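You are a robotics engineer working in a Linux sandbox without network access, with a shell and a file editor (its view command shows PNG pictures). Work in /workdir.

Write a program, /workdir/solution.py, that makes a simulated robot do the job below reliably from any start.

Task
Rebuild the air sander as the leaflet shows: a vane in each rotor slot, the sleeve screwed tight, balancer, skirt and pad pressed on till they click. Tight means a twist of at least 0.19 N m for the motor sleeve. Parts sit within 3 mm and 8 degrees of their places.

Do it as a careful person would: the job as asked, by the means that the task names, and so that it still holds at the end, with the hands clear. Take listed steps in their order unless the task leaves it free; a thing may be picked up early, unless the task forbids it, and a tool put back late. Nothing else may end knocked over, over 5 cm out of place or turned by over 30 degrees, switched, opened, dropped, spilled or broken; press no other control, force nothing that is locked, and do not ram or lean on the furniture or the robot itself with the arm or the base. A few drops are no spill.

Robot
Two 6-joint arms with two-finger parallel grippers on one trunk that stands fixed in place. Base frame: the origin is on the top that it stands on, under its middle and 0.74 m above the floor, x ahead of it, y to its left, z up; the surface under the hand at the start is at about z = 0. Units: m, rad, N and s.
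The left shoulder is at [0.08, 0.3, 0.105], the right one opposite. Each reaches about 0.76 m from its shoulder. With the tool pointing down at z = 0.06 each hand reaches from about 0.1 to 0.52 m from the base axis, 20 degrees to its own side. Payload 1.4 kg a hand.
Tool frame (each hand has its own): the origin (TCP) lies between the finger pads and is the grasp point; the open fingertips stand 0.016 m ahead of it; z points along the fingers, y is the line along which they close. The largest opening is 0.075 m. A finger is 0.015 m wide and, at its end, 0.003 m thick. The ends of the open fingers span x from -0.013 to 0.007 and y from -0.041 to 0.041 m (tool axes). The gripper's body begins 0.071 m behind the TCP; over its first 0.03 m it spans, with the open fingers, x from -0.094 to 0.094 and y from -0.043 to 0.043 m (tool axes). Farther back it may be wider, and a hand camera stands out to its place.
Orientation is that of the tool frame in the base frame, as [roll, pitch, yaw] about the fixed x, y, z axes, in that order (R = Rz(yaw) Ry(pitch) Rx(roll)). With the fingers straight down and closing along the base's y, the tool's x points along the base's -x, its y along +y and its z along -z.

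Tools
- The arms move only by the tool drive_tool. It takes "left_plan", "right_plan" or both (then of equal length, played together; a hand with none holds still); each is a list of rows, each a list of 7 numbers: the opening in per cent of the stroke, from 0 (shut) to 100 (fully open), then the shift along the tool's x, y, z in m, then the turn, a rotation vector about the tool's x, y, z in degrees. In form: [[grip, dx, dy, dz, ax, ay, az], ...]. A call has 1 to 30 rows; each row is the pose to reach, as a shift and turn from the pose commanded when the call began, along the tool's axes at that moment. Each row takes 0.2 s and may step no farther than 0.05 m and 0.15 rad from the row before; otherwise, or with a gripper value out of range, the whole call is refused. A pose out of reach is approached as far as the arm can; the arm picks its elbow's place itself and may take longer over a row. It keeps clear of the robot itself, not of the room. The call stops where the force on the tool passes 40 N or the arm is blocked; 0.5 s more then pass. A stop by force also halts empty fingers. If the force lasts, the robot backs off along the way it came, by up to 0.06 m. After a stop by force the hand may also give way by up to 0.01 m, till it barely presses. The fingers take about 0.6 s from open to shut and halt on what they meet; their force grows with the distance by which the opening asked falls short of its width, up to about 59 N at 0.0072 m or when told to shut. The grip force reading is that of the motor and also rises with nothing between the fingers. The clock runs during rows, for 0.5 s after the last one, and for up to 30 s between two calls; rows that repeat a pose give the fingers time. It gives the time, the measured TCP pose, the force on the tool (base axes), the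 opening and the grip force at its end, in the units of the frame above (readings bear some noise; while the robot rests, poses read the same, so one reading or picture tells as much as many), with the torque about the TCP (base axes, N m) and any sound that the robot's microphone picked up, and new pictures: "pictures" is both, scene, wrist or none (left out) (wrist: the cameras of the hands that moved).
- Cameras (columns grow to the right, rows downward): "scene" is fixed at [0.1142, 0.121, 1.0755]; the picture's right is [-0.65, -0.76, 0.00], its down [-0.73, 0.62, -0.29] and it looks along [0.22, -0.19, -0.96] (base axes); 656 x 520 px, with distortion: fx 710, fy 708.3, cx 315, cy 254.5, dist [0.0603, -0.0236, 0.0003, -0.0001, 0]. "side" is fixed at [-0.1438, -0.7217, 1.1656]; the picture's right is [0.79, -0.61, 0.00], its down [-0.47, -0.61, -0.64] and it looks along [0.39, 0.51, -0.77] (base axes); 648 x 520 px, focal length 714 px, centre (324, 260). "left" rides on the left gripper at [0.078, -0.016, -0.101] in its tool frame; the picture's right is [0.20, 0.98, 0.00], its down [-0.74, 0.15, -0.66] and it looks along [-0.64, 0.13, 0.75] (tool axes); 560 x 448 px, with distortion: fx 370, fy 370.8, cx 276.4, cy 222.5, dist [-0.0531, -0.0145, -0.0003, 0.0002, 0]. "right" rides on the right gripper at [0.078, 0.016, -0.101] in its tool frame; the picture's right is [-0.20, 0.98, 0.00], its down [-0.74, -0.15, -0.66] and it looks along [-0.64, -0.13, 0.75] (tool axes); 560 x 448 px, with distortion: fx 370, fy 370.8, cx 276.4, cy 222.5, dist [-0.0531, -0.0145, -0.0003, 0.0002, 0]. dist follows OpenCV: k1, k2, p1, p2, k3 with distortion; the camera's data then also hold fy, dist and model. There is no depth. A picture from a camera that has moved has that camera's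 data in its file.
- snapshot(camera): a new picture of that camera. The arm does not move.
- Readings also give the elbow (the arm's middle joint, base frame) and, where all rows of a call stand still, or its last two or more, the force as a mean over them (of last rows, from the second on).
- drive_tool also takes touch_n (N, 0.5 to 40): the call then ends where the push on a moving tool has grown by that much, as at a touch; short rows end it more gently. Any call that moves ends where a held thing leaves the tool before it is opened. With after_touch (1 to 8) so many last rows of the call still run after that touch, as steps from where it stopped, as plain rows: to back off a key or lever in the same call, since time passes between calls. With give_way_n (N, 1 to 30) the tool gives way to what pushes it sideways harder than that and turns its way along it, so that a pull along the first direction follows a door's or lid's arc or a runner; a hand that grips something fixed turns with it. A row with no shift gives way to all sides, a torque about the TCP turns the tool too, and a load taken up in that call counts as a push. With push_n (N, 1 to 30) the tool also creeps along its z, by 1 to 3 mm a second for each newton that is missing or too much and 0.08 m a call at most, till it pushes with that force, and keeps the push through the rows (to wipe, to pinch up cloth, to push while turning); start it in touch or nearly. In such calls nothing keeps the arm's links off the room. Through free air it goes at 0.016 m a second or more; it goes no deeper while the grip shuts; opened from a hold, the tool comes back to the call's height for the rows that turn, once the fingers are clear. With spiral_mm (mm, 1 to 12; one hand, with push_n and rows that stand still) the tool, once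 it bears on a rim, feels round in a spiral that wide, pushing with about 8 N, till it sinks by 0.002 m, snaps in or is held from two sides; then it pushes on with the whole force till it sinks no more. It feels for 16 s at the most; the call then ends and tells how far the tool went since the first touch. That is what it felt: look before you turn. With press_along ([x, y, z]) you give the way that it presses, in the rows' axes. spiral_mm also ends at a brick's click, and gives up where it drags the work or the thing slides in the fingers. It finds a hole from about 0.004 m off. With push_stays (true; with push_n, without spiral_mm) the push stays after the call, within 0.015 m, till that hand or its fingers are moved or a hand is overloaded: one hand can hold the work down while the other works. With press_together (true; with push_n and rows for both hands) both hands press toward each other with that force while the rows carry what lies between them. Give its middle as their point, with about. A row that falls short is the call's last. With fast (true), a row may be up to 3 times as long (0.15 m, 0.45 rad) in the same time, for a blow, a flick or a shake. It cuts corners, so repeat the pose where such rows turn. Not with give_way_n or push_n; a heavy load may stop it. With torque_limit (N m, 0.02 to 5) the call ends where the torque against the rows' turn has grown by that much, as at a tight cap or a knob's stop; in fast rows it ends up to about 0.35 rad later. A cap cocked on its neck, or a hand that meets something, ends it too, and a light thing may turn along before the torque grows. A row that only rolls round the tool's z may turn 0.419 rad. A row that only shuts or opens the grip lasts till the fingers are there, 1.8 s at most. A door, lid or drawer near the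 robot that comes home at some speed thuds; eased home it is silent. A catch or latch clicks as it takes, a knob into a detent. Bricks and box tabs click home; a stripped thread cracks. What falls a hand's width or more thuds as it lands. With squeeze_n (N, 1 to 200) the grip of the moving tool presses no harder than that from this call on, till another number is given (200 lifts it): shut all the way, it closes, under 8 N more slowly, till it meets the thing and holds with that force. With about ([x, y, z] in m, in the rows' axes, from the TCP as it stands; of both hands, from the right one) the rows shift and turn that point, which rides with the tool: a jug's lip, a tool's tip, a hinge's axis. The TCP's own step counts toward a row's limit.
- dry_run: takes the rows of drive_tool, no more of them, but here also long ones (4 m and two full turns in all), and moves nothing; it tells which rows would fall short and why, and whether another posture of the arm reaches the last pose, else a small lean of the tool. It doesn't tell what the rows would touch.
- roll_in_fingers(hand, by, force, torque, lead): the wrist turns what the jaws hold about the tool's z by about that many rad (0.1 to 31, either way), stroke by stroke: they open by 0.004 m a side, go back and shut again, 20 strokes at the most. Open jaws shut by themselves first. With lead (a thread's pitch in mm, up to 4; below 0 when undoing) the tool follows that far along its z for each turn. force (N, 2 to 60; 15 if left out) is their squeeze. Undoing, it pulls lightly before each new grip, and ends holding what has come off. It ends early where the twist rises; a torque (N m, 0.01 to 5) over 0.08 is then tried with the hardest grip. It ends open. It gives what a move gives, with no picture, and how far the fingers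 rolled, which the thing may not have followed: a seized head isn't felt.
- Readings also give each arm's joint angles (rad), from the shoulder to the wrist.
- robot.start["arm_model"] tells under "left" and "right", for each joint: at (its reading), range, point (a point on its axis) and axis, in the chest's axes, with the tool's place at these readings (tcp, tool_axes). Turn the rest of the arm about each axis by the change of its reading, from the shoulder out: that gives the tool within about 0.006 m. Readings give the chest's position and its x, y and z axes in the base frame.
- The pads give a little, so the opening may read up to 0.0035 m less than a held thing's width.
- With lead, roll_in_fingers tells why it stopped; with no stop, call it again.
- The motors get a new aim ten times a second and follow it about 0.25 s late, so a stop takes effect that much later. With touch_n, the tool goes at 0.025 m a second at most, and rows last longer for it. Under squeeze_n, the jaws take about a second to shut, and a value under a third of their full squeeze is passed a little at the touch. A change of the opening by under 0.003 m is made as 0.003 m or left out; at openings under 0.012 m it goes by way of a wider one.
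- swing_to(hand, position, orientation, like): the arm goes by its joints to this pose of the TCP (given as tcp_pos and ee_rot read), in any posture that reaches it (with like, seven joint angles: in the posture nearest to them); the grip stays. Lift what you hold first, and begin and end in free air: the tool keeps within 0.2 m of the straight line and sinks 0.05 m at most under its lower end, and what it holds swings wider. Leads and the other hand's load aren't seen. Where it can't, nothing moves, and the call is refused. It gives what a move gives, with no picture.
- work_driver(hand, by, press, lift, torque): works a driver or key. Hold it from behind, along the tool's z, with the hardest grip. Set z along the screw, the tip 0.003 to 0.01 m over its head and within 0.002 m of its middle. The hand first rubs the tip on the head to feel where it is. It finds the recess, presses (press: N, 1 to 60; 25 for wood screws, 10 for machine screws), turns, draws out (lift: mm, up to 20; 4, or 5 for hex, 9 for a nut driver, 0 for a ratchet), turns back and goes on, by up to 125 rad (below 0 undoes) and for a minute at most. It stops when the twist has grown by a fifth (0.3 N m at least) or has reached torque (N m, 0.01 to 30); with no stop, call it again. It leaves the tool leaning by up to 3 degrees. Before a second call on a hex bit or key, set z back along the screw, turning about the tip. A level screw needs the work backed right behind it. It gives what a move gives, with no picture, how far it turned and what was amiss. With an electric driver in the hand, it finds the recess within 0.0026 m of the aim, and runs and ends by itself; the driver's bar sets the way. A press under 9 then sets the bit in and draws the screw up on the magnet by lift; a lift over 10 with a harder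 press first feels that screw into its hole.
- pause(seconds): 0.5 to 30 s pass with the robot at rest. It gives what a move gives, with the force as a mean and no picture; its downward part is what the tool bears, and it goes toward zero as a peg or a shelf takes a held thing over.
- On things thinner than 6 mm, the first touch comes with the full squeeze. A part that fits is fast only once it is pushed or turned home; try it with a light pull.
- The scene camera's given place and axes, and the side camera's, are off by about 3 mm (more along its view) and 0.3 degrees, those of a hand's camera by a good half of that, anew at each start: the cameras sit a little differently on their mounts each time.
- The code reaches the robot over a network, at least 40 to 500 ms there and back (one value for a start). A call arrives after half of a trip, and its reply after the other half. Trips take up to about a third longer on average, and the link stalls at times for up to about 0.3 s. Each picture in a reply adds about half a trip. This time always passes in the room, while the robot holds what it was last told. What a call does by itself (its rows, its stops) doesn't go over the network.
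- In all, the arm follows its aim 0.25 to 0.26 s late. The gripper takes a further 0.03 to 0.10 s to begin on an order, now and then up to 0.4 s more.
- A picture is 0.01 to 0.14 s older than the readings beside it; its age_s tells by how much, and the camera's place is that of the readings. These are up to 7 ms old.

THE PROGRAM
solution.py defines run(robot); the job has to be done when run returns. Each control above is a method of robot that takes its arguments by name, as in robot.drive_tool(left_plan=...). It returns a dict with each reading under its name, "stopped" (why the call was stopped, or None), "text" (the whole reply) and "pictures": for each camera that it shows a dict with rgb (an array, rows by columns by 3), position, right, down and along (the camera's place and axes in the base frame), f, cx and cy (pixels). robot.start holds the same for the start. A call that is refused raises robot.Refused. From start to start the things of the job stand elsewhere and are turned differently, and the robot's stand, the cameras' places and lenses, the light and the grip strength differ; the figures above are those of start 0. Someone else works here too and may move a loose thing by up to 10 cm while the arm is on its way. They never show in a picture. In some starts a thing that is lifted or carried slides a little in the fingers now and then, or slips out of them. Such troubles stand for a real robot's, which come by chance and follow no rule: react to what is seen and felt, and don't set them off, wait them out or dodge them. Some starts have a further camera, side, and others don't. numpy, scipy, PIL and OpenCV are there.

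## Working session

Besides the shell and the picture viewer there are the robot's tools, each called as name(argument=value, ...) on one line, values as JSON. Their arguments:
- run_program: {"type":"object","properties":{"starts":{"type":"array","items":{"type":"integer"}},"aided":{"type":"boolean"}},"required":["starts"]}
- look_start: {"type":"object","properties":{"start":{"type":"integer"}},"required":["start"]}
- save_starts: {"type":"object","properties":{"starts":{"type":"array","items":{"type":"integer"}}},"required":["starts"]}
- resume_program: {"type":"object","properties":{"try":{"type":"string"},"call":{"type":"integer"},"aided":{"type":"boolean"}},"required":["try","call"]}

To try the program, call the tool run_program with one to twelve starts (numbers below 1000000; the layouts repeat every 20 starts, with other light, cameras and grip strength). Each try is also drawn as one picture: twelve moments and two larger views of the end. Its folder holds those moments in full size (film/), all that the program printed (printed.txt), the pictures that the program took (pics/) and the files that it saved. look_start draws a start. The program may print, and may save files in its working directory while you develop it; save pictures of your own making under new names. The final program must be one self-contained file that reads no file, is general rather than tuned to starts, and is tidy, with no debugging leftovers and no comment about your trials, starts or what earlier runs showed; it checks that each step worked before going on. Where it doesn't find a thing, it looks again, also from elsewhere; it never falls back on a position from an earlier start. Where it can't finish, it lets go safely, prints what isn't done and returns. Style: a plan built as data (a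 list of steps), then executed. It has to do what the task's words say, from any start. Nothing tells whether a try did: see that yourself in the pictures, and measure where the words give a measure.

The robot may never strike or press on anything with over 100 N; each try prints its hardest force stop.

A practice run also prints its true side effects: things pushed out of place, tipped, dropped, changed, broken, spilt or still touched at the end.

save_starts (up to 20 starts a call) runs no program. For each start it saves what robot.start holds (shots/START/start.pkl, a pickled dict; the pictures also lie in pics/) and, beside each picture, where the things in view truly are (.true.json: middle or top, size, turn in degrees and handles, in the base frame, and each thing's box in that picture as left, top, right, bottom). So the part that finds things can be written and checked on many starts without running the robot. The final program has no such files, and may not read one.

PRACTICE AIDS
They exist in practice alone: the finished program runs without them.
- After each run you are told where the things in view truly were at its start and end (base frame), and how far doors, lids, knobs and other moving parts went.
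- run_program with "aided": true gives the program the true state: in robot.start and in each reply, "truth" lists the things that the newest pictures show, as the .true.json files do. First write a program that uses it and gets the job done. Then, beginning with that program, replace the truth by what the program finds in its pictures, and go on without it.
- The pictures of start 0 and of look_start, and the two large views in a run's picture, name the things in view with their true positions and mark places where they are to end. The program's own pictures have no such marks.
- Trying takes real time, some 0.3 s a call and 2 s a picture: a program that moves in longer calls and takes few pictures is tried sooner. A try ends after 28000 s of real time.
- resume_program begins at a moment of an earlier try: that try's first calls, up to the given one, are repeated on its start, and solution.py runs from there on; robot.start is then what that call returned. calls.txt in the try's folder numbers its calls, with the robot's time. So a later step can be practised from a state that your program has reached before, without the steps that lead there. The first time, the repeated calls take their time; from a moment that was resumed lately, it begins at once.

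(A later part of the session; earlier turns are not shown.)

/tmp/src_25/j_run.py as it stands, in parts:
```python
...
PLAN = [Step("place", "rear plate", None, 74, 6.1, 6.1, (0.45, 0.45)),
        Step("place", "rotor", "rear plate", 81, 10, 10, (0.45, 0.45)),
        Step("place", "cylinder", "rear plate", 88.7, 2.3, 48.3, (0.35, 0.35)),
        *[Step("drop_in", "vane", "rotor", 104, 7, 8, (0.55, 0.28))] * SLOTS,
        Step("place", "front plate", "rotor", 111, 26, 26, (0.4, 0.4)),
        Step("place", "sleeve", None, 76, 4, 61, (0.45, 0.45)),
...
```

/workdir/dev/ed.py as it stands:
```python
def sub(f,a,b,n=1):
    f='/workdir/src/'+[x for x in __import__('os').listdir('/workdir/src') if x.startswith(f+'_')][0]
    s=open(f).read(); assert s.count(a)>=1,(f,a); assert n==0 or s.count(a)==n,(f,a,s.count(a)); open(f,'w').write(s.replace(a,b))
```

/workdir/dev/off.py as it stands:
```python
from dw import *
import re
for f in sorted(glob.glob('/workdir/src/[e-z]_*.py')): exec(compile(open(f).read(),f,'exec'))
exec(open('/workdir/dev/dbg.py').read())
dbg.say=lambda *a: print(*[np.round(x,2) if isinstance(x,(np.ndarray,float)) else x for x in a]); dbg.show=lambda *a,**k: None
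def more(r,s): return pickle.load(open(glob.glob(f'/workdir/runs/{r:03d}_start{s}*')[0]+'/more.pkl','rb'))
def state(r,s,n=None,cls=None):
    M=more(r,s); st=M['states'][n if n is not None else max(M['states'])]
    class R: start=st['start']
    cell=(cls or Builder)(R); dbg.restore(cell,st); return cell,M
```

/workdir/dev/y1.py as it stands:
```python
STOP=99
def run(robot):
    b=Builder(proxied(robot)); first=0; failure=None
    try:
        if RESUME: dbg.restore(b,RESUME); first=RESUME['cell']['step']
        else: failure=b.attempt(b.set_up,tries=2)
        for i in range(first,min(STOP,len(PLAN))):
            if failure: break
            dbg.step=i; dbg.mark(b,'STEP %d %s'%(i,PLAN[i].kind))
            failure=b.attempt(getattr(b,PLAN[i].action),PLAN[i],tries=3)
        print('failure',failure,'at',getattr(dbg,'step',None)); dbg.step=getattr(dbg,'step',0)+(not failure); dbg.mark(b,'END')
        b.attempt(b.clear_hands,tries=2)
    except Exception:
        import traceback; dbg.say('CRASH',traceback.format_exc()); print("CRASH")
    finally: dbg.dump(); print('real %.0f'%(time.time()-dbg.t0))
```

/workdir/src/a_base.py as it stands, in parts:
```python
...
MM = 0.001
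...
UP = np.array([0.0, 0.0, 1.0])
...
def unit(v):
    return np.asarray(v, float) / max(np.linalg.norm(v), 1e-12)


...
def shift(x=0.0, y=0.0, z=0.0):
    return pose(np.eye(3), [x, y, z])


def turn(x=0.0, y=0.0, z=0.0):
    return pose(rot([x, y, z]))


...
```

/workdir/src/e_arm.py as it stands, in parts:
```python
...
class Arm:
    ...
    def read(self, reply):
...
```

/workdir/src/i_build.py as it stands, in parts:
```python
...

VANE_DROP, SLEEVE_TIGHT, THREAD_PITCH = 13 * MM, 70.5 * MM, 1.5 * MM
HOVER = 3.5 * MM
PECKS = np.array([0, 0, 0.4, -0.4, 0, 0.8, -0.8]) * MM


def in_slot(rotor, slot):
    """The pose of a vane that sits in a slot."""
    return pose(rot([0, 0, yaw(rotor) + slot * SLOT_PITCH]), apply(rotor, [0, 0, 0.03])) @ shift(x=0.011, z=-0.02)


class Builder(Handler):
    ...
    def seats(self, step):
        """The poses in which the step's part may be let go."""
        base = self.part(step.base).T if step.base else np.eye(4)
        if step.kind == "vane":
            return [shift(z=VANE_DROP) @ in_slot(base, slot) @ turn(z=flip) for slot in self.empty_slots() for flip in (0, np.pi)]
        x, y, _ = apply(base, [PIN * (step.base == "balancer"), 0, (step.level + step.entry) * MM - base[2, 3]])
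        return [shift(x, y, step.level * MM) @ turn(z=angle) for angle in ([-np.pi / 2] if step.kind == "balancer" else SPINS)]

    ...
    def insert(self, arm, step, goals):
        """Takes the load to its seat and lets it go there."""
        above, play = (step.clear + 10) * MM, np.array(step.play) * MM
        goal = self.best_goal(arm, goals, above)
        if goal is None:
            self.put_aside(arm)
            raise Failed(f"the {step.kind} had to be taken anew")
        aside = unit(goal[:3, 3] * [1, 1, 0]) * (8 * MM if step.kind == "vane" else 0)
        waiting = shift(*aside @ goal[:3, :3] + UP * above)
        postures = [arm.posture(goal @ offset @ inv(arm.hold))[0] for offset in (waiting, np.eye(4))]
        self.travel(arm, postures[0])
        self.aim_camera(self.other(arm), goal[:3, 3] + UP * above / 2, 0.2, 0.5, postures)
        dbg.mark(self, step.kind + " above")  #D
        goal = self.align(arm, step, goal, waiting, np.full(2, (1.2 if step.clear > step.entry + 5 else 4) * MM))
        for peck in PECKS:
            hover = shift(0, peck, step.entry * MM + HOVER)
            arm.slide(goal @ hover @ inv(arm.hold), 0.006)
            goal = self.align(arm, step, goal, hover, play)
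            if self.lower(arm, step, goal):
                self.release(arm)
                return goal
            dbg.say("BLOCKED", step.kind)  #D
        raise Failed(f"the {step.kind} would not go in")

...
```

View /workdir/v/a.png

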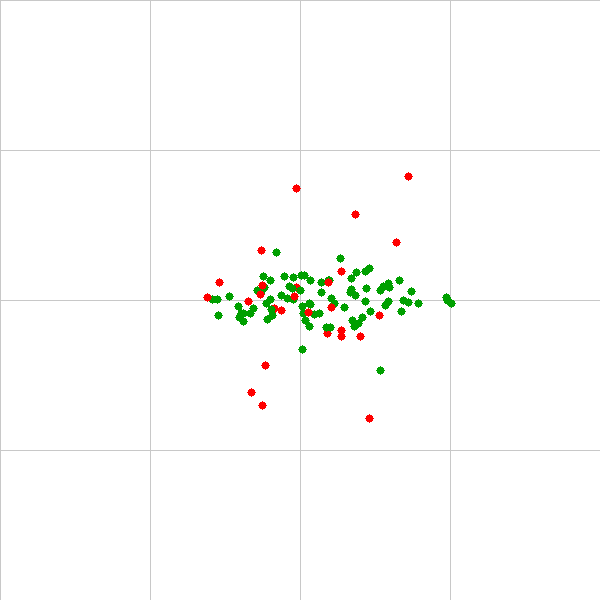

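```bash
cd /workdir/dev; python3 - <<'E'
from ed import *
sub('i','''VANE_DROP, SLEEVE_TIGHT, THREAD_PITCH = 13 * MM, 70.5 * MM, 1.5 * MM
HOVER = 3.5 * MM
PECKS = np.array([0, 0, 0.4, -0.4, 0, 0.8, -0.8]) * MM
''','''SLEEVE_TIGHT, THREAD_PITCH, HOVER = 70.5 * MM, 1.5 * MM, 3.5 * MM
OVER_SLOT = shift(x=0.4 * MM, z=13 * MM)
PECKS = np.array([(0, 0), (0.5, 0), (0, 0.4), (0, -0.4), (-0.6, 0), (0.5, 0.7), (0.5, -0.7)]) * MM
''')
sub('i','shift(x=0.011, z=-0.02)','shift(x=0.0112, z=-0.02)')
sub('i','[shift(z=VANE_DROP) @ in_slot(base, slot) @ turn(z=flip)','[in_slot(base, slot) @ OVER_SLOT @ turn(z=flip)')
sub('i','''        aside = unit(goal[:3, 3] * [1, 1, 0]) * (8 * MM if step.kind == "vane" else 0)
        waiting = shift(*aside @ goal[:3, :3] + UP * above)
''','''        outward = np.copysign(1, goal[:2, 0] @ goal[:2, 3])
        waiting = shift(outward * 8 * MM * (step.kind == "vane"), 0, above)
''')
sub('i','''            hover = shift(0, peck, step.entry * MM + HOVER)''','''            hover = shift(*peck * outward, step.entry * MM + HOVER)''')
E
./lg 28 67 570 610 "step \|look "| head -60
```

```text
[570 847s] fit balancer q=0.57 n=101 at [ 22.32 -294.27 11.84] up [ 1.18 -0.46] yaw 142.8 d [-0.07 -0.14 0.34 0.18 -5.92 1.62]
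[576 854s] fit balancer q=0.57 n=106 at [ 21.97 -293.24 12.16] up [ 1.15 -0.33] yaw 142.7 d [-0.35 1.06 0.32 -2.3 -0.42 -1.34]
[579 856s] fit balancer q=0.55 n=103 at [ 21.68 -293.01 12.38] up [ 1.19 -0.19] yaw 142.8 d [-0.28 0.25 0.22 -2.49 0.63 1.86]
[581 859s] shut balancer 8.4 51.7
[582 861s] ! drive_tool stopped in row 4 (right hand): the held thing left the tool; the commanded pose is now the measured one ['stopped in row 4 (right hand): the held 
[583 862s] FAILED the right arm was stopped: stopped in row 4 (right hand): the held thing left the tool; the commanded pose is now the measured one
[583 862s] === mark 583 failed real 1860
[588 869s] fit balancer q=0.60 n=99 at [ 13.31 -278.25 11.31] up [ 0.14 -0.01] yaw 130.3 d [ -8.27 15.27 -21.94 -6.11 -12.73 -217.45]
[588 869s] sight balancer 0.56 36 57
[588 869s] sits? balancer [ 13.9 277.82 115.69] 0.14 False
[588 869s] plan balancer right direct lean 30 5.58 0.02 [0.48 0.22 1.91 0.99 2.06 1.64] [ 0.86 0.52 1.04 1.02 1.32 -0.36]
[591 877s] fit balancer q=0.70 n=107 at [ 12.52 -278.53 11.55] up [ 1.03 -0.14] yaw 132.8 d [-0.64 -0.3 0.24 2.78 15.51 42.42]
[591 877s] sight balancer 0.67 1 25
[593 880s] fit balancer q=0.59 n=101 at [ 12.7 -278.42 11.83] up [ 1.06 -0.31] yaw 132.8 d [0.18 0.08 0.28 3.04 0.51 0.95]
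[595 881s] fit balancer q=0.59 n=103 at [ 12.83 -278.61 11.91] up [ 1.08 -0.48] yaw 132.8 d [ 0.14 -0.22 0.08 2.91 0.3 -0.36]
[597 884s] shut balancer 8.6 51.1
[599 885s] fit balancer q=0.65 n=83 at [ 12.12 -279.09 32.41] up [ 0.78 -0.05] yaw 133.1 d [-0.41 -0.58 -0.22 -7.02 -1.22 3.24]
[599 885s] hold [ 9.45 -0.14 30.69] gap 8.6
[603 906s] === mark 603 balancer above real 1932
[605 906s] fit balancer q=0.53 n=171 at [ -0.5 -3.79 144.1 ] up [0.04 0.51] yaw -90.1 d [-0.11 -0.24 0.07 4.98 -2.97 2.34]
[605 906s] fit rotor q=0.60 n=51 at [-0.18 0.29 80.99] up [-0.71 -0.34] yaw 160.4 d [-0.25 0.33 0. -2.24 -1.18 -0.53]
[605 906s] align [-3.73 -0.38 2.93 8.91 -0.74 1.81]
[608 908s] fit balancer q=0.59 n=168 at [ -1.6 -1.58 136.93] up [0.21 0.1 ] yaw -90.1 d [-0.08 -0.32 0.29 4.55 -1.82 1.14]
[608 908s] fit rotor q=0.40 n=19 at [-0.15 0.35 80.99] up [-0.7 -0.32] yaw 160.4 d [ 0.03 0.06 0. -0.26 0.16 -0.04]
[608 908s] align [-1.61 0.75 3.58 1.72 -3.71 1.65]
```

```bash
cd /workdir/dev; ./mk y1.py; export OMP_NUM_THREADS=1 OPENBLAS_NUM_THREADS=1; python3 - <<'E'
from off import *
cell,M=state(28,73,283)
exec(open('/workdir/src/j_run.py').read())
step=PLAN[3]; g=cell.seats(step)
for goal in g[:4]:
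    outward = np.copysign(1, goal[:2, 0] @ goal[:2, 3]); print(goal[:3,3]*1e3,(goal@shift(*PECKS[1] * outward, step.entry * MM + HOVER))[:3,3]*1e3,(goal@shift(outward * 8 * MM * (step.kind == "vane"), 0, .018))[:3,3]*1e3)
E
du -sh /workdir/runs; df -h /workdir | tail -1
```

```text
[ 11.38   2.15 104.05] [ 11.86   2.28 114.55] [ 19.11   4.2  122.05]
[ 11.38   2.15 104.05] [ 11.86   2.28 114.55] [ 19.11   4.2  122.05]
[  0.81  10.76 104.05] [  0.83  11.26 114.55] [  1.25  18.75 122.05]
[  0.81  10.76 104.05] [  0.83  11.26 114.55] [  1.25  18.75 122.05]
2.6G	/workdir/runs
/dev/vda        252G  4.2G   78G   6% /
```

run_program(starts=[61,68,69,72,74,75,77,60,62,66,93], aided=true)

```text
start 61: the program ran to its end; ended at 933 s after 686 calls; force stops 0; side effects: none; picture: runs/029_start61/film.png
truly, at the start (base frame, m): rear end plate middle [0.225, 0.096, 0.021], turned -57.0 degrees; rotor middle [0.335, 0.165, 0.04], turned -39.0 degrees; motor cylinder middle [0.381, 0.374, 0.023], turned -139.0 degrees; vane middle [0.465, 0.33, 0.022], turned -90.0 degrees; vane middle [0.465, 0.292, 0.022], turned -90.0 degrees; vane middle [0.465, 0.254, 0.022], turned -90.0 degrees; vane middle [0.465, 0.216, 0.022], turned -90.0 degrees; vane middle [0.465, 0.178, 0.022], turned -90.0 degrees; front end plate middle [0.238, 0.019, 0.018], turned 4.0 degrees; motor sleeve middle [0.488, -0.05, 0.039], turned -179.0 degrees; balancer middle [0.314, -0.279, 0.022], turned 177.0 degrees; dust skirt middle [0.379, -0.307, 0.021], turned 94.0 degrees; sanding pad middle [0.454, -0.298, 0.023], turned -19.0 degrees; sander work board middle [0.365, 0.03, 0.012], turned -90.0 degrees; clamped sander body middle [0.36, 0.023, 0.046], turned -90.0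 degrees; leaflet middle [0.643, 0.022, 0.133], turned -88.0 degrees
truly, at the end (base frame, m): rear end plate middle [0.36, 0.035, 0.083], turned -58.0 degrees; rotor middle [0.36, 0.035, 0.109], turned 69.0 degrees; motor cylinder middle [0.36, 0.035, 0.1], turned 160.0 degrees; front end plate middle [0.361, 0.035, 0.117], turned 19.0 degrees; motor sleeve middle [0.36, 0.035, 0.098], turned -162.0 degrees; balancer middle [0.361, 0.038, 0.137], turned -95.0 degrees; dust skirt middle [0.36, 0.035, 0.128], turned 139.0 degrees; sanding pad middle [0.36, 0.033, 0.15], turned 26.0 degrees; clamped sander body middle [0.36, 0.023, 0.046], turned -90.0 degrees; sander work board middle [0.365, 0.03, 0.012], turned -90.0 degrees
failure None at 13
real 2377

start 68: the program ran to its end; ended at 1168 s after 689 calls; force stops 0; side effects: none; picture: runs/029_start68/film.png
truly, at the start (base frame, m): rear end plate middle [0.249, 0.077, 0.021], turned -21.0 degrees; rotor middle [0.501, 0.195, 0.04], turned 109.0 degrees; motor cylinder middle [0.368, 0.388, 0.023], turned -120.0 degrees; vane middle [0.465, 0.33, 0.022], turned -90.0 degrees; vane middle [0.465, 0.292, 0.022], turned -90.0 degrees; vane middle [0.465, 0.254, 0.022], turned -90.0 degrees; vane middle [0.465, 0.216, 0.022], turned -90.0 degrees; vane middle [0.465, 0.178, 0.022], turned -90.0 degrees; front end plate middle [0.265, -0.111, 0.018], turned 15.0 degrees; motor sleeve middle [0.391, -0.14, 0.039], turned 29.0 degrees; balancer middle [0.325, -0.307, 0.022], turned -97.0 degrees; dust skirt middle [0.427, -0.388, 0.009], turned 53.0 degrees; sanding pad middle [0.458, -0.3, 0.023], turned -56.0 degrees; sander work board middle [0.365, 0.03, 0.012], turned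 -90.0 degrees; clamped sander body middle [0.36, 0.023, 0.046], turned -90.0 degrees; leaflet middle [0.637, 0.03, 0.133], turned -90.0 degrees
truly, at the end (base frame, m): rear end plate middle [0.36, 0.036, 0.083], turned -1.0 degrees; rotor middle [0.361, 0.036, 0.109], turned -151.0 degrees; motor cylinder middle [0.361, 0.036, 0.1], turned 174.0 degrees; vane middle [0.365, 0.046, 0.101], turned -109.0 degrees; vane middle [0.372, 0.034, 0.101], turned 177.0 degrees; vane middle [0.351, 0.03, 0.101], turned 34.0 degrees; vane middle [0.363, 0.024, 0.101], turned 106.0 degrees; front end plate middle [0.361, 0.036, 0.117], turned 15.0 degrees; motor sleeve middle [0.36, 0.035, 0.098], turned 56.0 degrees; balancer middle [0.361, 0.039, 0.137], turned -91.0 degrees; dust skirt middle [0.36, 0.035, 0.128], turned 112.0 degrees; sanding pad middle [0.361, 0.034, 0.15], turned -11.0 degrees; clamped sander body middle [0.36, 0.023, 0.046], turned -90.0 degrees; sander work board middle [0.365, 0.03, 0.012], turned -90.0 degrees; leaflet middle [0.637, 0.03, 0.133], turned -90.0 degrees
failure None at 13
real 2886

start 69: the program ran to its end; ended at 1148 s after 771 calls; force stops 0; side effects: none; picture: runs/029_start69/film.png
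truly, at the start (base frame, m): rear end plate middle [0.244, -0.046, 0.021], turned -69.0 degrees; rotor middle [0.329, 0.266, 0.026], turned 88.0 degrees; motor cylinder middle [0.387, 0.384, 0.023], turned 62.0 degrees; vane middle [0.465, 0.38, 0.022], turned -90.0 degrees; vane middle [0.465, 0.342, 0.022], turned -90.0 degrees; vane middle [0.465, 0.304, 0.022], turned -90.0 degrees; vane middle [0.465, 0.266, 0.022], turned -90.0 degrees; vane middle [0.465, 0.228, 0.022], turned -90.0 degrees; front end plate middle [0.292, -0.174, 0.018], turned -66.0 degrees; motor sleeve middle [0.486, -0.093, 0.039], turned -155.0 degrees; balancer middle [0.314, -0.292, 0.016], turned 24.0 degrees; dust skirt middle [0.388, -0.287, 0.019], turned 103.0 degrees; sanding pad middle [0.482, -0.274, 0.023], turned 83.0 degrees; clamped sander body middle [0.36, 0.073, 0.046], turned -90.0 degrees; sander work board middle [0.365, 0.08, 0.012], turned -90.0 degrees; leaflet middle [0.638, 0.022, 0.133], turned -90.0 degrees
truly, at the end (base frame, m): rotor middle [0.36, 0.086, 0.109], turned 72.0 degrees; motor cylinder middle [0.36, 0.086, 0.1], turned 30.0 degrees; front end plate middle [0.36, 0.086, 0.117], turned -51.0 degrees; motor sleeve middle [0.36, 0.086, 0.098], turned -133.0 degrees; balancer middle [0.36, 0.089, 0.137], turned -89.0 degrees; dust skirt middle [0.36, 0.086, 0.128], turned -166.0 degrees; sanding pad middle [0.36, 0.084, 0.15], turned 126.0 degrees; clamped sander body middle [0.36, 0.074, 0.046], turned -90.0 degrees; sander work board middle [0.365, 0.08, 0.012], turned -90.0 degrees; leaflet middle [0.638, 0.022, 0.133], turned -90.0 degrees
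failure None at 13
real 2862

start 72: the program ran to its end; ended at 1153 s after 705 calls; force stops 0; side effects: none; picture: runs/029_start72/film.png
truly, at the start (base frame, m): rear end plate middle [0.236, 0.098, 0.021], turned -55.0 degrees; rotor middle [0.356, 0.143, 0.04], turned -18.0 degrees; motor cylinder middle [0.369, 0.249, 0.023], turned 58.0 degrees; vane middle [0.465, 0.23, 0.022], turned -90.0 degrees; vane middle [0.465, 0.192, 0.022], turned -90.0 degrees; vane middle [0.465, 0.154, 0.022], turned -90.0 degrees; vane middle [0.465, 0.116, 0.022], turned -90.0 degrees; vane middle [0.465, 0.078, 0.022], turned -90.0 degrees; front end plate middle [0.261, -0.223, 0.018], turned -172.0 degrees; motor sleeve middle [0.433, -0.227, 0.039], turned -38.0 degrees; balancer middle [0.4, -0.472, 0.01], turned -145.0 degrees; dust skirt middle [0.492, -0.347, 0.021], turned 80.0 degrees; sanding pad middle [0.364, -0.339, 0.023], turned 58.0 degrees; clamped sander body middle [0.36, -0.077, 0.046], turned -90.0 degrees; sander work board middle [0.365, -0.07, 0.012], turned -90.0 degrees; leaflet middle [0.638, -0.054, 0.133], turned -90.0 degrees
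truly, at the end (base frame, m): rear end plate middle [0.36, -0.065, 0.083], turned -71.0 degrees; rotor middle [0.36, -0.065, 0.109], turned -177.0 degrees; motor cylinder middle [0.359, -0.065, 0.1], turned 13.0 degrees; vane middle [0.355, -0.055, 0.101], turned -69.0 degrees; vane middle [0.348, -0.066, 0.101], turned 2.0 degrees; vane middle [0.356, -0.077, 0.101], turned 74.0 degrees; vane middle [0.369, -0.058, 0.101], turned -146.0 degrees; vane middle [0.369, -0.072, 0.101], turned 148.0 degrees; front end plate middle [0.36, -0.065, 0.117], turned -113.0 degrees; motor sleeve middle [0.36, -0.065, 0.098], turned -23.0 degrees; balancer middle [0.36, -0.062, 0.137], turned -91.0 degrees; dust skirt middle [0.36, -0.065, 0.128], turned 125.0 degrees; sanding pad middle [0.36, -0.067, 0.15], turned 120.0 degrees; clamped sander body middle [0.36, -0.077, 0.046], turned -90.0 degrees; sander work board middle [0.365, -0.07, 0.012], turned -90.0 degrees; leaflet middle [0.638, -0.054, 0.133], turned -90.0 degrees
failure None at 13
real 2626

start 74: the program ran to its end; ended at 1116 s after 927 calls; force stops 0; side effects: none; picture: runs/029_start74/film.png
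truly, at the start (base frame, m): rear end plate middle [0.211, -0.013, 0.021], turned 90.0 degrees; rotor middle [0.46, 0.14, 0.04], turned 5.0 degrees; motor cylinder middle [0.307, 0.282, 0.023], turned -173.0 degrees; vane middle [0.415, 0.28, 0.022], turned -90.0 degrees; vane middle [0.415, 0.242, 0.022], turned -90.0 degrees; vane middle [0.415, 0.204, 0.022], turned -90.0 degrees; vane middle [0.415, 0.166, 0.022], turned -90.0 degrees; vane middle [0.415, 0.128, 0.022], turned -90.0 degrees; front end plate middle [0.232, -0.215, 0.018], turned 6.0 degrees; motor sleeve middle [0.427, -0.015, 0.039], turned 0.0 degrees; balancer middle [0.46, -0.334, 0.022], turned -135.0 degrees; dust skirt middle [0.324, -0.274, 0.021], turned -78.0 degrees; sanding pad middle [0.283, -0.362, 0.023], turned -170.0 degrees; clamped sander body middle [0.31, -0.027, 0.046], turned -90.0 degrees; sander work board middle [0.315, -0.02, 0.012], turned -90.0 degrees; leaflet middle [0.587, -0.02, 0.133], turned -90.0 degrees
truly, at the end (base frame, m): rear end plate middle [0.309, -0.016, 0.083], turned 72.0 degrees; rotor middle [0.309, -0.016, 0.109], turned -156.0 degrees; motor cylinder middle [0.31, -0.016, 0.1], turned 119.0 degrees; front end plate middle [0.31, -0.016, 0.117], turned -9.0 degrees; motor sleeve middle [0.31, -0.016, 0.098], turned -2.0 degrees; balancer middle [0.31, -0.013, 0.137], turned -95.0 degrees; dust skirt middle [0.31, -0.016, 0.128], turned -32.0 degrees; sanding pad middle [0.309, -0.017, 0.15], turned -124.0 degrees; clamped sander body middle [0.31, -0.028, 0.046], turned -90.0 degrees; sander work board middle [0.315, -0.02, 0.012], turned -90.0 degrees; leaflet middle [0.587, -0.02, 0.133], turned -90.0 degrees
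failure None at 13
real 3287

start 75: the program ran to its end; ended at 996 s after 692 calls; force stops 0; side effects: none; picture: runs/029_start75/film.png
truly, at the start (base frame, m): rear end plate middle [0.208, -0.087, 0.021], turned 90.0 degrees; rotor middle [0.328, 0.187, 0.04], turned 90.0 degrees; motor cylinder middle [0.419, 0.253, 0.023], turned -58.0 degrees; vane middle [0.465, 0.28, 0.022], turned -90.0 degrees; vane middle [0.465, 0.242, 0.022], turned -90.0 degrees; vane middle [0.465, 0.204, 0.022], turned -90.0 degrees; vane middle [0.465, 0.166, 0.022], turned -90.0 degrees; vane middle [0.465, 0.128, 0.022], turned -90.0 degrees; front end plate middle [0.229, -0.257, 0.018], turned 30.0 degrees; motor sleeve middle [0.473, -0.149, 0.039], turned 81.0 degrees; balancer middle [0.373, -0.349, 0.022], turned -123.0 degrees; dust skirt middle [0.518, -0.301, 0.021], turned 136.0 degrees; sanding pad middle [0.429, -0.42, 0.011], turned -40.0 degrees; clamped sander body middle [0.36, -0.027, 0.046], turned -90.0 degrees; sander work board middle [0.365, -0.02, 0.012], turned -90.0 degrees; leaflet middle [0.643, -0.016, 0.133], turned -89.0 degrees
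truly, at the end (base frame, m): rear end plate middle [0.361, -0.015, 0.083], turned 87.0 degrees; rotor middle [0.36, -0.015, 0.109], turned -156.0 degrees; motor cylinder middle [0.36, -0.015, 0.1], turned -109.0 degrees; front end plate middle [0.361, -0.015, 0.117], turned 135.0 degrees; motor sleeve middle [0.36, -0.015, 0.098], turned 109.0 degrees; balancer middle [0.361, -0.012, 0.137], turned -94.0 degrees; dust skirt middle [0.36, -0.015, 0.128], turned -179.0 degrees; sanding pad middle [0.36, -0.017, 0.15], turned 19.0 degrees; clamped sander body middle [0.36, -0.027, 0.046], turned -90.0 degrees; sander work board middle [0.365, -0.02, 0.012], turned -90.0 degrees
failure None at 13
real 2496

start 77: the program ran to its end; ended at 220 s after 152 calls; force stops 0; side effects: sander cylinder is still touched; picture: runs/029_start77/film.png
truly, at the start (base frame, m): rear end plate middle [0.263, 0.237, 0.021], turned -16.0 degrees; rotor middle [0.434, 0.191, 0.04], turned -117.0 degrees; motor cylinder middle [0.416, 0.448, 0.02], turned 89.0 degrees; vane middle [0.465, 0.38, 0.022], turned -90.0 degrees; vane middle [0.465, 0.342, 0.022], turned -90.0 degrees; vane middle [0.465, 0.304, 0.022], turned -90.0 degrees; vane middle [0.465, 0.266, 0.022], turned -90.0 degrees; front end plate middle [0.206, 0.013, 0.018], turned 135.0 degrees; motor sleeve middle [0.326, -0.059, 0.039], turned 98.0 degrees; balancer middle [0.332, -0.299, 0.01], turned 81.0 degrees; dust skirt middle [0.475, -0.306, 0.015], turned 101.0 degrees; sanding pad middle [0.521, -0.222, 0.023], turned 105.0 degrees; clamped sander body middle [0.36, 0.073, 0.046], turned -90.0 degrees; sander work board middle [0.365, 0.08, 0.012], turned -90.0 degrees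; leaflet middle [0.641, 0.066, 0.133], turned -89.0 degrees
truly, at the end (base frame, m): rear end plate middle [0.36, 0.085, 0.083], turned 0.0 degrees; rotor middle [0.36, 0.085, 0.109], turned -128.0 degrees; motor cylinder middle [0.397, 0.394, 0.037], turned 88.0 degrees; vane middle [0.465, 0.38, 0.022], turned -90.0 degrees; vane middle [0.465, 0.342, 0.022], turned -90.0 degrees; vane middle [0.465, 0.304, 0.022], turned -90.0 degrees; vane middle [0.465, 0.266, 0.022], turned -90.0 degrees; front end plate middle [0.206, 0.013, 0.018], turned 135.0 degrees; motor sleeve middle [0.326, -0.059, 0.039], turned 98.0 degrees; balancer middle [0.332, -0.299, 0.01], turned 81.0 degrees; dust skirt middle [0.475, -0.306, 0.015], turned 101.0 degrees; sanding pad middle [0.521, -0.222, 0.023], turned 105.0 degrees; clamped sander body middle [0.36, 0.073, 0.046], turned -90.0 degrees; sander work board middle [0.365, 0.08, 0.012], turned -90.0 degrees; leaflet middle [0.641, 0.066, 0.133], turned -89.0 degrees
failure the cylinder is not to be seen in the jaws at 2
real 722

start 60: the program ran to its end; ended at 1104 s after 729 calls; force stops 0; side effects: none; picture: runs/029_start60/film.png
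truly, at the start (base frame, m): rear end plate middle [0.256, -0.159, 0.021], turned -102.0 degrees; rotor middle [0.5, -0.097, 0.04], turned 109.0 degrees; motor cylinder middle [0.331, 0.326, 0.023], turned -84.0 degrees; vane middle [0.465, 0.28, 0.022], turned -90.0 degrees; vane middle [0.465, 0.242, 0.022], turned -90.0 degrees; vane middle [0.465, 0.204, 0.022], turned -90.0 degrees; vane middle [0.465, 0.166, 0.022], turned -90.0 degrees; vane middle [0.465, 0.128, 0.022], turned -90.0 degrees; front end plate middle [0.235, -0.007, 0.018], turned -140.0 degrees; motor sleeve middle [0.481, 0.01, 0.039], turned -32.0 degrees; balancer middle [0.368, -0.244, 0.022], turned 132.0 degrees; dust skirt middle [0.376, -0.388, 0.019], turned 117.0 degrees; sanding pad middle [0.484, -0.369, 0.023], turned 1.0 degrees; clamped sander body middle [0.36, -0.027, 0.046], turned -90.0 degrees; sander work board middle [0.365, -0.02, 0.012], turned -90.0 degrees; leaflet middle [0.646, 0.005, 0.133], turned -91.0 degrees
truly, at the end (base frame, m): rear end plate middle [0.36, -0.015, 0.083], turned -117.0 degrees; motor cylinder middle [0.36, -0.015, 0.1], turned -134.0 degrees; vane middle [0.353, -0.007, 0.101], turned -51.0 degrees; vane middle [0.366, -0.006, 0.101], turned -121.0 degrees; vane middle [0.371, -0.019, 0.101], turned 165.0 degrees; vane middle [0.349, -0.02, 0.101], turned 23.0 degrees; vane middle [0.36, -0.027, 0.101], turned 93.0 degrees; front end plate middle [0.36, -0.015, 0.117], turned -156.0 degrees; motor sleeve middle [0.36, -0.015, 0.098], turned -48.0 degrees; balancer middle [0.36, -0.012, 0.137], turned -89.0 degrees; dust skirt middle [0.36, -0.015, 0.128], turned -168.0 degrees; sanding pad middle [0.36, -0.017, 0.15], turned 56.0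 degrees; clamped sander body middle [0.36, -0.027, 0.046], turned -90.0 degrees; sander work board middle [0.365, -0.02, 0.012], turned -90.0 degrees
failure None at 13
real 2691

start 62: the program ran to its end; ended at 1037 s after 715 calls; force stops 0; side effects: none; picture: runs/029_start62/film.png
truly, at the start (base frame, m): rear end plate middle [0.178, -0.032, 0.021], turned 84.0 degrees; rotor middle [0.438, 0.031, 0.04], turned 28.0 degrees; motor cylinder middle [0.36, 0.319, 0.023], turned 41.0 degrees; vane middle [0.415, 0.38, 0.022], turned -90.0 degrees; vane middle [0.415, 0.342, 0.022], turned -90.0 degrees; vane middle [0.415, 0.304, 0.022], turned -90.0 degrees; vane middle [0.415, 0.266, 0.022], turned -90.0 degrees; vane middle [0.415, 0.228, 0.022], turned -90.0 degrees; front end plate middle [0.211, 0.143, 0.018], turned -178.0 degrees; motor sleeve middle [0.374, -0.054, 0.039], turned -179.0 degrees; balancer middle [0.27, -0.25, 0.022], turned 141.0 degrees; dust skirt middle [0.339, -0.322, 0.009], turned -48.0 degrees; sanding pad middle [0.46, -0.177, 0.023], turned 7.0 degrees; sander work board middle [0.315, 0.08, 0.012], turned -90.0 degrees; clamped sander body middle [0.31, 0.073, 0.046], turned -90.0 degrees; leaflet middle [0.597, 0.127, 0.133], turned -89.0 degrees
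truly, at the end (base frame, m): rear end plate middle [0.31, 0.085, 0.083], turned 98.0 degrees; rotor middle [0.31, 0.085, 0.109], turned 143.0 degrees; motor cylinder middle [0.31, 0.085, 0.1], turned 1.0 degrees; front end plate middle [0.31, 0.085, 0.117], turned 150.0 degrees; motor sleeve middle [0.31, 0.085, 0.098], turned 165.0 degrees; balancer middle [0.31, 0.088, 0.137], turned -89.0 degrees; dust skirt middle [0.31, 0.085, 0.128], turned -4.0 degrees; sanding pad middle [0.31, 0.084, 0.15], turned 52.0 degrees; clamped sander body middle [0.31, 0.073, 0.046], turned -90.0 degrees; sander work board middle [0.315, 0.08, 0.012], turned -90.0 degrees; leaflet middle [0.597, 0.127, 0.133], turned -89.0 degrees
failure None at 13
real 2646

start 66: the program ran to its end; ended at 636 s after 419 calls; force stops 0; side effects: none; picture: runs/029_start66/film.png
truly, at the start (base frame, m): rear end plate middle [0.243, 0.098, 0.021], turned 29.0 degrees; rotor middle [0.467, 0.183, 0.04], turned 161.0 degrees; motor cylinder middle [0.412, 0.428, 0.023], turned -180.0 degrees; vane middle [0.465, 0.342, 0.022], turned -90.0 degrees; vane middle [0.465, 0.304, 0.022], turned -90.0 degrees; vane middle [0.465, 0.266, 0.022], turned -90.0 degrees; front end plate middle [0.242, -0.147, 0.018], turned 28.0 degrees; motor sleeve middle [0.477, -0.047, 0.039], turned 13.0 degrees; balancer middle [0.389, -0.176, 0.022], turned 77.0 degrees; dust skirt middle [0.418, -0.321, 0.009], turned 178.0 degrees; sanding pad middle [0.334, -0.295, 0.017], turned 54.0 degrees; clamped sander body middle [0.36, 0.073, 0.046], turned -90.0 degrees; sander work board middle [0.365, 0.08, 0.012], turned -90.0 degrees; leaflet middle [0.637, 0.08, 0.133], turned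 -90.0 degrees
truly, at the end (base frame, m): rear end plate middle [0.36, 0.085, 0.083], turned 44.0 degrees; rotor middle [0.36, 0.085, 0.109], turned 6.0 degrees; motor cylinder middle [0.36, 0.085, 0.1], turned 135.0 degrees; vane middle [0.363, 0.096, 0.101], turned 77.0 degrees; vane middle [0.35, 0.091, 0.101], turned 150.0 degrees; vane middle [0.365, 0.074, 0.101], turned -71.0 degrees; vane middle [0.352, 0.077, 0.101], turned 37.0 degrees; vane middle [0.371, 0.086, 0.101], turned -179.0 degrees; front end plate middle [0.242, -0.147, 0.018], turned 28.0 degrees; motor sleeve middle [0.477, -0.047, 0.039], turned 13.0 degrees; balancer middle [0.389, -0.176, 0.022], turned 77.0 degrees; dust skirt middle [0.418, -0.321, 0.009], turned 178.0 degrees; sanding pad middle [0.334, -0.295, 0.017], turned 54.0 degrees; clamped sander body middle [0.36, 0.073, 0.046], turned -90.0 degrees; sander work board middle [0.365, 0.08, 0.012], turned -90.0 degrees; leaflet middle [0.637, 0.08, 0.133], turned -90.0 degrees
failure the front plate cannot be reached at 8
real 1549

start 93: the program ran to its end; ended at 961 s after 644 calls; force stops 0; side effects: none; picture: runs/029_start93/film.png
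truly, at the start (base frame, m): rear end plate middle [0.173, 0.083, 0.021], turned -117.0 degrees; rotor middle [0.392, 0.19, 0.04], turned -171.0 degrees; motor cylinder middle [0.314, 0.426, 0.023], turned 159.0 degrees; vane middle [0.415, 0.38, 0.022], turned -90.0 degrees; vane middle [0.415, 0.342, 0.022], turned -90.0 degrees; vane middle [0.415, 0.304, 0.022], turned -90.0 degrees; vane middle [0.415, 0.266, 0.022], turned -90.0 degrees; vane middle [0.415, 0.228, 0.022], turned -90.0 degrees; front end plate middle [0.201, -0.007, 0.018], turned -17.0 degrees; motor sleeve middle [0.36, -0.085, 0.039], turned -90.0 degrees; balancer middle [0.427, -0.227, 0.022], turned 102.0 degrees; dust skirt middle [0.329, -0.182, 0.021], turned -40.0 degrees; sanding pad middle [0.352, -0.306, 0.011], turned 74.0 degrees; sander work board middle [0.315, 0.08, 0.012], turned -90.0 degrees; clamped sander body middle [0.31, 0.073, 0.046], turned -90.0 degrees; leaflet middle [0.591, 0.079, 0.133], turned -89.0 degrees
truly, at the end (base frame, m): rear end plate middle [0.31, 0.085, 0.083], turned -102.0 degrees; motor cylinder middle [0.31, 0.085, 0.1], turned 83.0 degrees; vane middle [0.302, 0.091, 0.101], turned 144.0 degrees; vane middle [0.314, 0.096, 0.101], turned 78.0 degrees; vane middle [0.322, 0.085, 0.101], turned 5.0 degrees; vane middle [0.301, 0.078, 0.101], turned 42.0 degrees; vane middle [0.314, 0.074, 0.101], turned 113.0 degrees; front end plate middle [0.311, 0.085, 0.117], turned -2.0 degrees; motor sleeve middle [0.31, 0.085, 0.098], turned -90.0 degrees; balancer middle [0.311, 0.088, 0.137], turned -90.0 degrees; dust skirt middle [0.31, 0.085, 0.128], turned -11.0 degrees; sanding pad middle [0.311, 0.084, 0.15], turned -166.0 degrees; clamped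 sander body middle [0.31, 0.073, 0.046], turned -90.0 degrees; sander work board middle [0.315, 0.08, 0.012], turned -90.0 degrees; leaflet middle [0.591, 0.079, 0.133], turned -89.0 degrees
failure None at 13
real 2308
```

```bash
cd /workdir/dev; python3 an.py 29; ./lg 29 77 100 160 "step " | head -70;  ./lg 29 66 405 430 "step \|look " | tail -20; ./lg 29 66 0 40 "step \|look \|fit " 
```

```text
60 [727 calls 1094s]  
61 [686 calls 933s] 304:slide vane 2.7mm 4mr 
62 [713 calls 1028s] 412:slide front plate 2.6mm 18mr 
66 [417 calls 619s] 123:moved cylinder 25; 123:FAILED the cylinder is not where it was; 127:moved cylinder 98; 413:FAILED the front plate cannot be reached; 415:FAILED the front plate cannot be reached; 417:FAILED the front plate cannot be reached 
68 [689 calls 1168s] 38:moved rear plate 63 
69 [771 calls 1148s] 71:stopover rotor; 121:FAILED the rotor is not between the jaws; 127:slide rotor 47.1mm 2834mr; 127:moved rotor 47; 593:stopover balancer; 596:stopover balancer 
72 [703 calls 1145s] 186:FAILED the vane is not to be seen in the jaws 
74 [927 calls 1116s] 585:FAILED the vane would not go in; 899:slide pad 3.2mm 4mr {'cylinder': 2, 'vane': 8}
75 [690 calls 988s]  
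77 [152 calls 220s] 116:FAILED the cylinder is not where it was; 126:FAILED the cylinder is not where it was; 146:FAILED the cylinder is not to be seen in the jaws; 148:FAILED the cylinder is not to be seen in the jaws; 152:FAILED the cylinder is not to be seen in the jaws 
93 [644 calls 960s]  {'cylinder': 1}
[101 154s] sunk 0.2 [-0.8 34.41 -2.04 -5.2 -1.73 -3.21]
[102 154s] look left q=0.60 n=318 d= [ 0.36 0.54 -0.38 0.21 2.27 1.91]
[103 154s] look right q=0.72 n=469 d= [ 0.08 0.15 0.3 0.42 0.19 -0.15]
[103 154s] fit rotor q=0.57 n=350 at [ 0.3 0.11 81.52] up [ 1.77 -1.37] yaw 15.5 d [ 0.06 -0.02 -0.23 5.2 5.39 -0.59]
[103 154s] seen [-0.08 0.18 0.52 24.08 30.83 8.9 ]
[106 158s] look left q=0.60 n=337 d= [ 0.15 -0.36 0.53 -1.31 -1.7 -0.17]
[107 158s] look right q=0.73 n=469 d= [ 0.1 0.18 0.22 0.49 0.11 -0.41]
[107 158s] fit rotor q=0.59 n=466 at [ 0.25 0.23 80.77] up [-0.28 -0.03] yaw 15.8 d [-0.27 0.28 -0.23 0.5 -4.97 4.78]
[107 158s] sits? rotor [0.13 0.3 0.23] 0.29 False
[107 158s] === mark 107 STEP 2 cylinder real 630
[107 158s] sits? cylinder [ 55.68 356.83 78.48] 35.81 False
[107 158s] plan cylinder left direct lean 22 3.63 0.02 [-0.59 0.66 1.4 1.11 1.15 0.24] [0.61 0.21 1.65 0.94 1.61 0.11]
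[110 164s] look left q=0.59 n=70 d= [-0.52 -0.91 0.98 -0.6 -1.79 -2.58]
[110 164s] fit cylinder q=0.45 n=188 at [ 55.78 357.3 10.74] up [-0.11 30.28] yaw 0.2 d [-0.66 -0.08 0.93 68.17 3.78 66.86]
[110 164s] sight cylinder 0.44 8 9
[112 167s] look left q=0.53 n=59 d= [-0.23 0.62 0.32 1.35 -1.93 -0.8 ]
[112 167s] fit cylinder q=0.34 n=174 at [ 55.55 357.66 10.74] up [ 0.09 30.13] yaw -3.2 d [-0.19 0.33 0.01 3.14 2.93 -1.82]
[116 171s] look left q=0.51 n=60 d= [-0.24 0.61 0.02 0.87 -0.55 -0.09]
[116 171s] fit cylinder q=0.32 n=176 at [ 55.51 357.74 10.61] up [ 0.15 30.23] yaw -3.2 d [-0.03 0.09 -0.14 -1.97 0.85 -0.52]
[116 171s] FAILED the cylinder is not where it was
[116 171s] === mark 116 failed real 647
[121 179s] look left q=0.58 n=97 d= [-1.09 -0.01 -0.58 0.23 2.53 -1.77]
[121 179s] fit cylinder q=0.40 n=172 at [ 55.57 356.91 10.38] up [ 2.46 32.08] yaw -2.7 d [ 0.47 -0.38 -0.61 -40.64 46.01 -4.9 ]
[121 179s] sight cylinder 0.39 7 8
[121 179s] sits? cylinder [ 55.19 356.98 78.32] 34.16 False
[121 179s] plan cylinder left direct lean 22 3.61 0.02 [-0.58 0.65 1.41 1.1 1.18 0.24] [0.61 0.21 1.65 0.94 1.61 0.1 ]
[124 184s] look left q=0.57 n=68 d= [-0.33 0.82 -0.45 1.14 0.28 0.43]
[124 184s] fit cylinder q=0.45 n=188 at [ 55.22 357.3 11.18] up [ 0.07 30.28] yaw 0.2 d [-0.81 0.05 1.03 39.22 -3.07 71.62]
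[124 184s] sight cylinder 0.44 7 8
[126 186s] look left q=0.54 n=61 d= [-1.02 0.09 0.19 0.72 -0.05 -2.67]
[126 186s] fit cylinder q=0.32 n=175 at [ 55.61 357.64 10.75] up [ 0.09 30.22] yaw -3.2 d [ 0.39 0.33 -0.42 1.26 0.21 -0.13]
[126 186s] FAILED the cylinder is not where it was
[126 186s] === mark 126 failed real 668
[131 194s] look left q=0.57 n=96 d= [-0.62 -0.17 -0.25 -0.57 1.85 -0.78]
[131 194s] fit cylinder q=0.39 n=172 at [ 55.34 356.85 10.6 ] up [ 2.76 32.25] yaw -3.0 d [ 0.63 -0.07 -0.84 -41.32 48.79 -11.14]
[131 194s] sight cylinder 0.38 7 8
[131 194s] sits? cylinder [ 54.96 356.92 78.1 ] 34.4 False
[131 194s] plan cylinder left direct lean 22 3.67 0.02 [-0.59 0.66 1.41 1.1 1.09 -0.02] [0.61 0.21 1.65 0.94 1.61 0.1 ]
[134 198s] look left q=0.54 n=78 d= [-0.34 0.11 0.27 -1.07 0.04 0.34]
[134 198s] fit cylinder q=0.49 n=188 at [ 55.08 357.38 11.4 ] up [-0.12 30.46] yaw 0.6 d [-0.81 0.18 1.03 39.52 -7.45 80.61]
[134 198s] sight cylinder 0.48 10 11
[136 200s] look left q=0.54 n=73 d= [-0.88 0.69 -0.24 1.39 -0.28 -1.92]
[136 200s] fit cylinder q=0.42 n=172 at [ 55.76 357.41 10.68] up [ 0.33 30.44] yaw -3.2 d [ 0.77 0.03 -0.71 0.4 6.72 -4.22]
[142 207s] look left q=0.51 n=72 d= [-0.16 1.42 -0.12 0.79 -0.58 0.55]
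[142 207s] fit cylinder q=0.38 n=175 at [ 55.48 357.58 10.34] up [ 0.34 30.53] yaw -3.2 d [-0.28 0.18 -0.35 -1.72 0.09 -0.05]
[144 210s] shut cylinder 38.8 53.0
[146 211s] look left q=0.55 n=74 d= [-0.12 0.21 0.36 -0.26 -0.51 -0.59]
[146 211s] fit cylinder q=0.30 n=142 at [ 55.3 357.22 27.58] up [ 0.43 31.34] yaw -2.9 d [ -0.32 0.59 -0.35 -10.45 -9.03 6.04]
[146 211s] FAILED the cylinder is not to be seen in the jaws
[146 211s] === mark 146 failed real 707
[146 211s] === mark 146 END real 707
[148 215s] look left q=0.53 n=74 d= [-0.06 -0.05 -0.37 0.88 0.3 -0.1 ]
[148 215s] fit cylinder q=0.27 n=144 at [ 39.14 309.96 26.01] up [-0.82 0.39] yaw -3.4 d [ -0.37 0.74 0.02 -2.48 -17.77 0.2 ]
[148 215s] fit cylinder q=0.29 n=144 at [ 39.55 310.12 26.01] up [-1.61 0.41] yaw -3.4 d [ -0.1 0.9 0.02 -2.91 -31.66 0.35]
[148 215s] FAILED the cylinder is not to be seen in the jaws
[148 215s] === mark 148 failed real 713
[152 220s] look left q=0.54 n=72 d= [-0. -0.12 -0.08 0.29 0.14 -0.36]
[152 220s] fit cylinder q=0.28 n=144 at [ 38.14 310.15 25.15] up [-0.75 0.23] yaw -3.5 d [ -0.29 0.84 0.02 -1.14 -19. 0.22]
[152 220s] fit cylinder q=0.29 n=144 at [ 38.67 310.4 24.98] up [-1.4 0.24] yaw -3.5 d [ 0.13 1.1 -0.15 -1.33 -30.35 0.41]
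[152 220s] FAILED the cylinder is not to be seen in the jaws
[152 220s] === mark 152 failed real 722
[406 590s] align [-0.42 -0.06 0.32 5.76 0.57 11.09]
[407 594s] sunk -1.72 [-1.45 16.6 -4.98 3.65 -0.09 -0.58]
[409 594s] fit vane q=0.00 n=0 at [ 2.84 11.76 102.21] up [ 1.76 -0.48] yaw 78.0 d [0. 0. 0. 0. 0. 0.]
[409 594s] seen [ 0.17 0.44 -1.63 8.18 30.84 -11.02]
[413 598s] fit rotor q=0.71 n=240 at [ 0.48 -0.26 80.82] up [-0.01 0.34] yaw -138.0 d [ 0.1 -0.03 -0.02 -0.65 0.04 -10.36]
[413 598s] fit vane q=0.63 n=17 at [ 2.9 10.96 91.06] up [0.28 0.05] yaw 78.1 d [ 0.15 0.09 0.24 -0.88 4.8 1.92]
[413 598s] fit vane q=0.59 n=19 at [ 3.03 11.5 91.57] up [-0.02 -0.15] yaw 78.2 d [ 0.23 0.6 -5.25 2.64 -0.32 3.11]
[413 598s] fit vane q=0.54 n=19 at [ 3.08 12.02 92.44] up [-0.31 -0.85] yaw 78.3 d [ 0.23 1. -10.38 14.76 -5.42 4.59]
[413 598s] vane sits? 3 [(np.float64(0.49), np.float64(0.2)), (np.float64(0.45), np.float64(0.8)), (np.float64(0.37), np.float64(1.6))]
[413 598s] === mark 413 STEP 8 front plate real 1495
[413 598s] sits? front plate [114.45 232.49 104.43] 0.03 False
[413 598s] FAILED the front plate cannot be reached
[413 598s] === mark 413 failed real 1503
[415 610s] sits? front plate [114.45 232.49 104.43] 0.03 False
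[415 610s] FAILED the front plate cannot be reached
[415 610s] === mark 415 failed real 1519
[417 619s] sits? front plate [114.45 232.49 104.43] 0.03 False
[417 619s] FAILED the front plate cannot be reached
[417 619s] === mark 417 failed real 1535
[417 619s] === mark 417 END real 1535
[3 3s] station 0.45 [355.68 95.66 2.42] 0.01
[33 55s] leaflet 0.87 [178.64 -4.61 2.05]
[33 55s] found cylinder 0.67 [ 52.15 343.41 11.69] tilt 0.06
[33 55s] found balancer 0.63 [ 29.86 -258.25 11.95] tilt 0.29
[33 55s] found skirt 0.61 [ 58.1 -405.98 0.26] tilt 1.18
[33 55s] found rotor 0.6 [107.75 98.05 11.49] tilt 0.28
[33 55s] found sleeve 0.59 [ 117.28 -132.46 12.12] tilt 0.08
[33 55s] found rear plate 0.57 [-117.28 12.96 12.09] tilt 0.94
[33 55s] found front plate 0.57 [-113.98 -232.42 6.57] tilt 0.03
[33 55s] found pad 0.54 [ -26.01 -376.23 6.66] tilt 23.33
[33 55s] === mark 33 STEP 0 rear plate real 423
[33 55s] sits? rear plate [117.28 12.96 61.91] 0.94 False
[33 55s] plan rear plate left direct lean 22 2.93 0.02 [ 0.89 -0.14 2.29 0.57 1.62 0.05] [0.66 0.15 1.76 0.81 1.63 0.09]
[36 89s] sight rear plate 0.7 0 7
```

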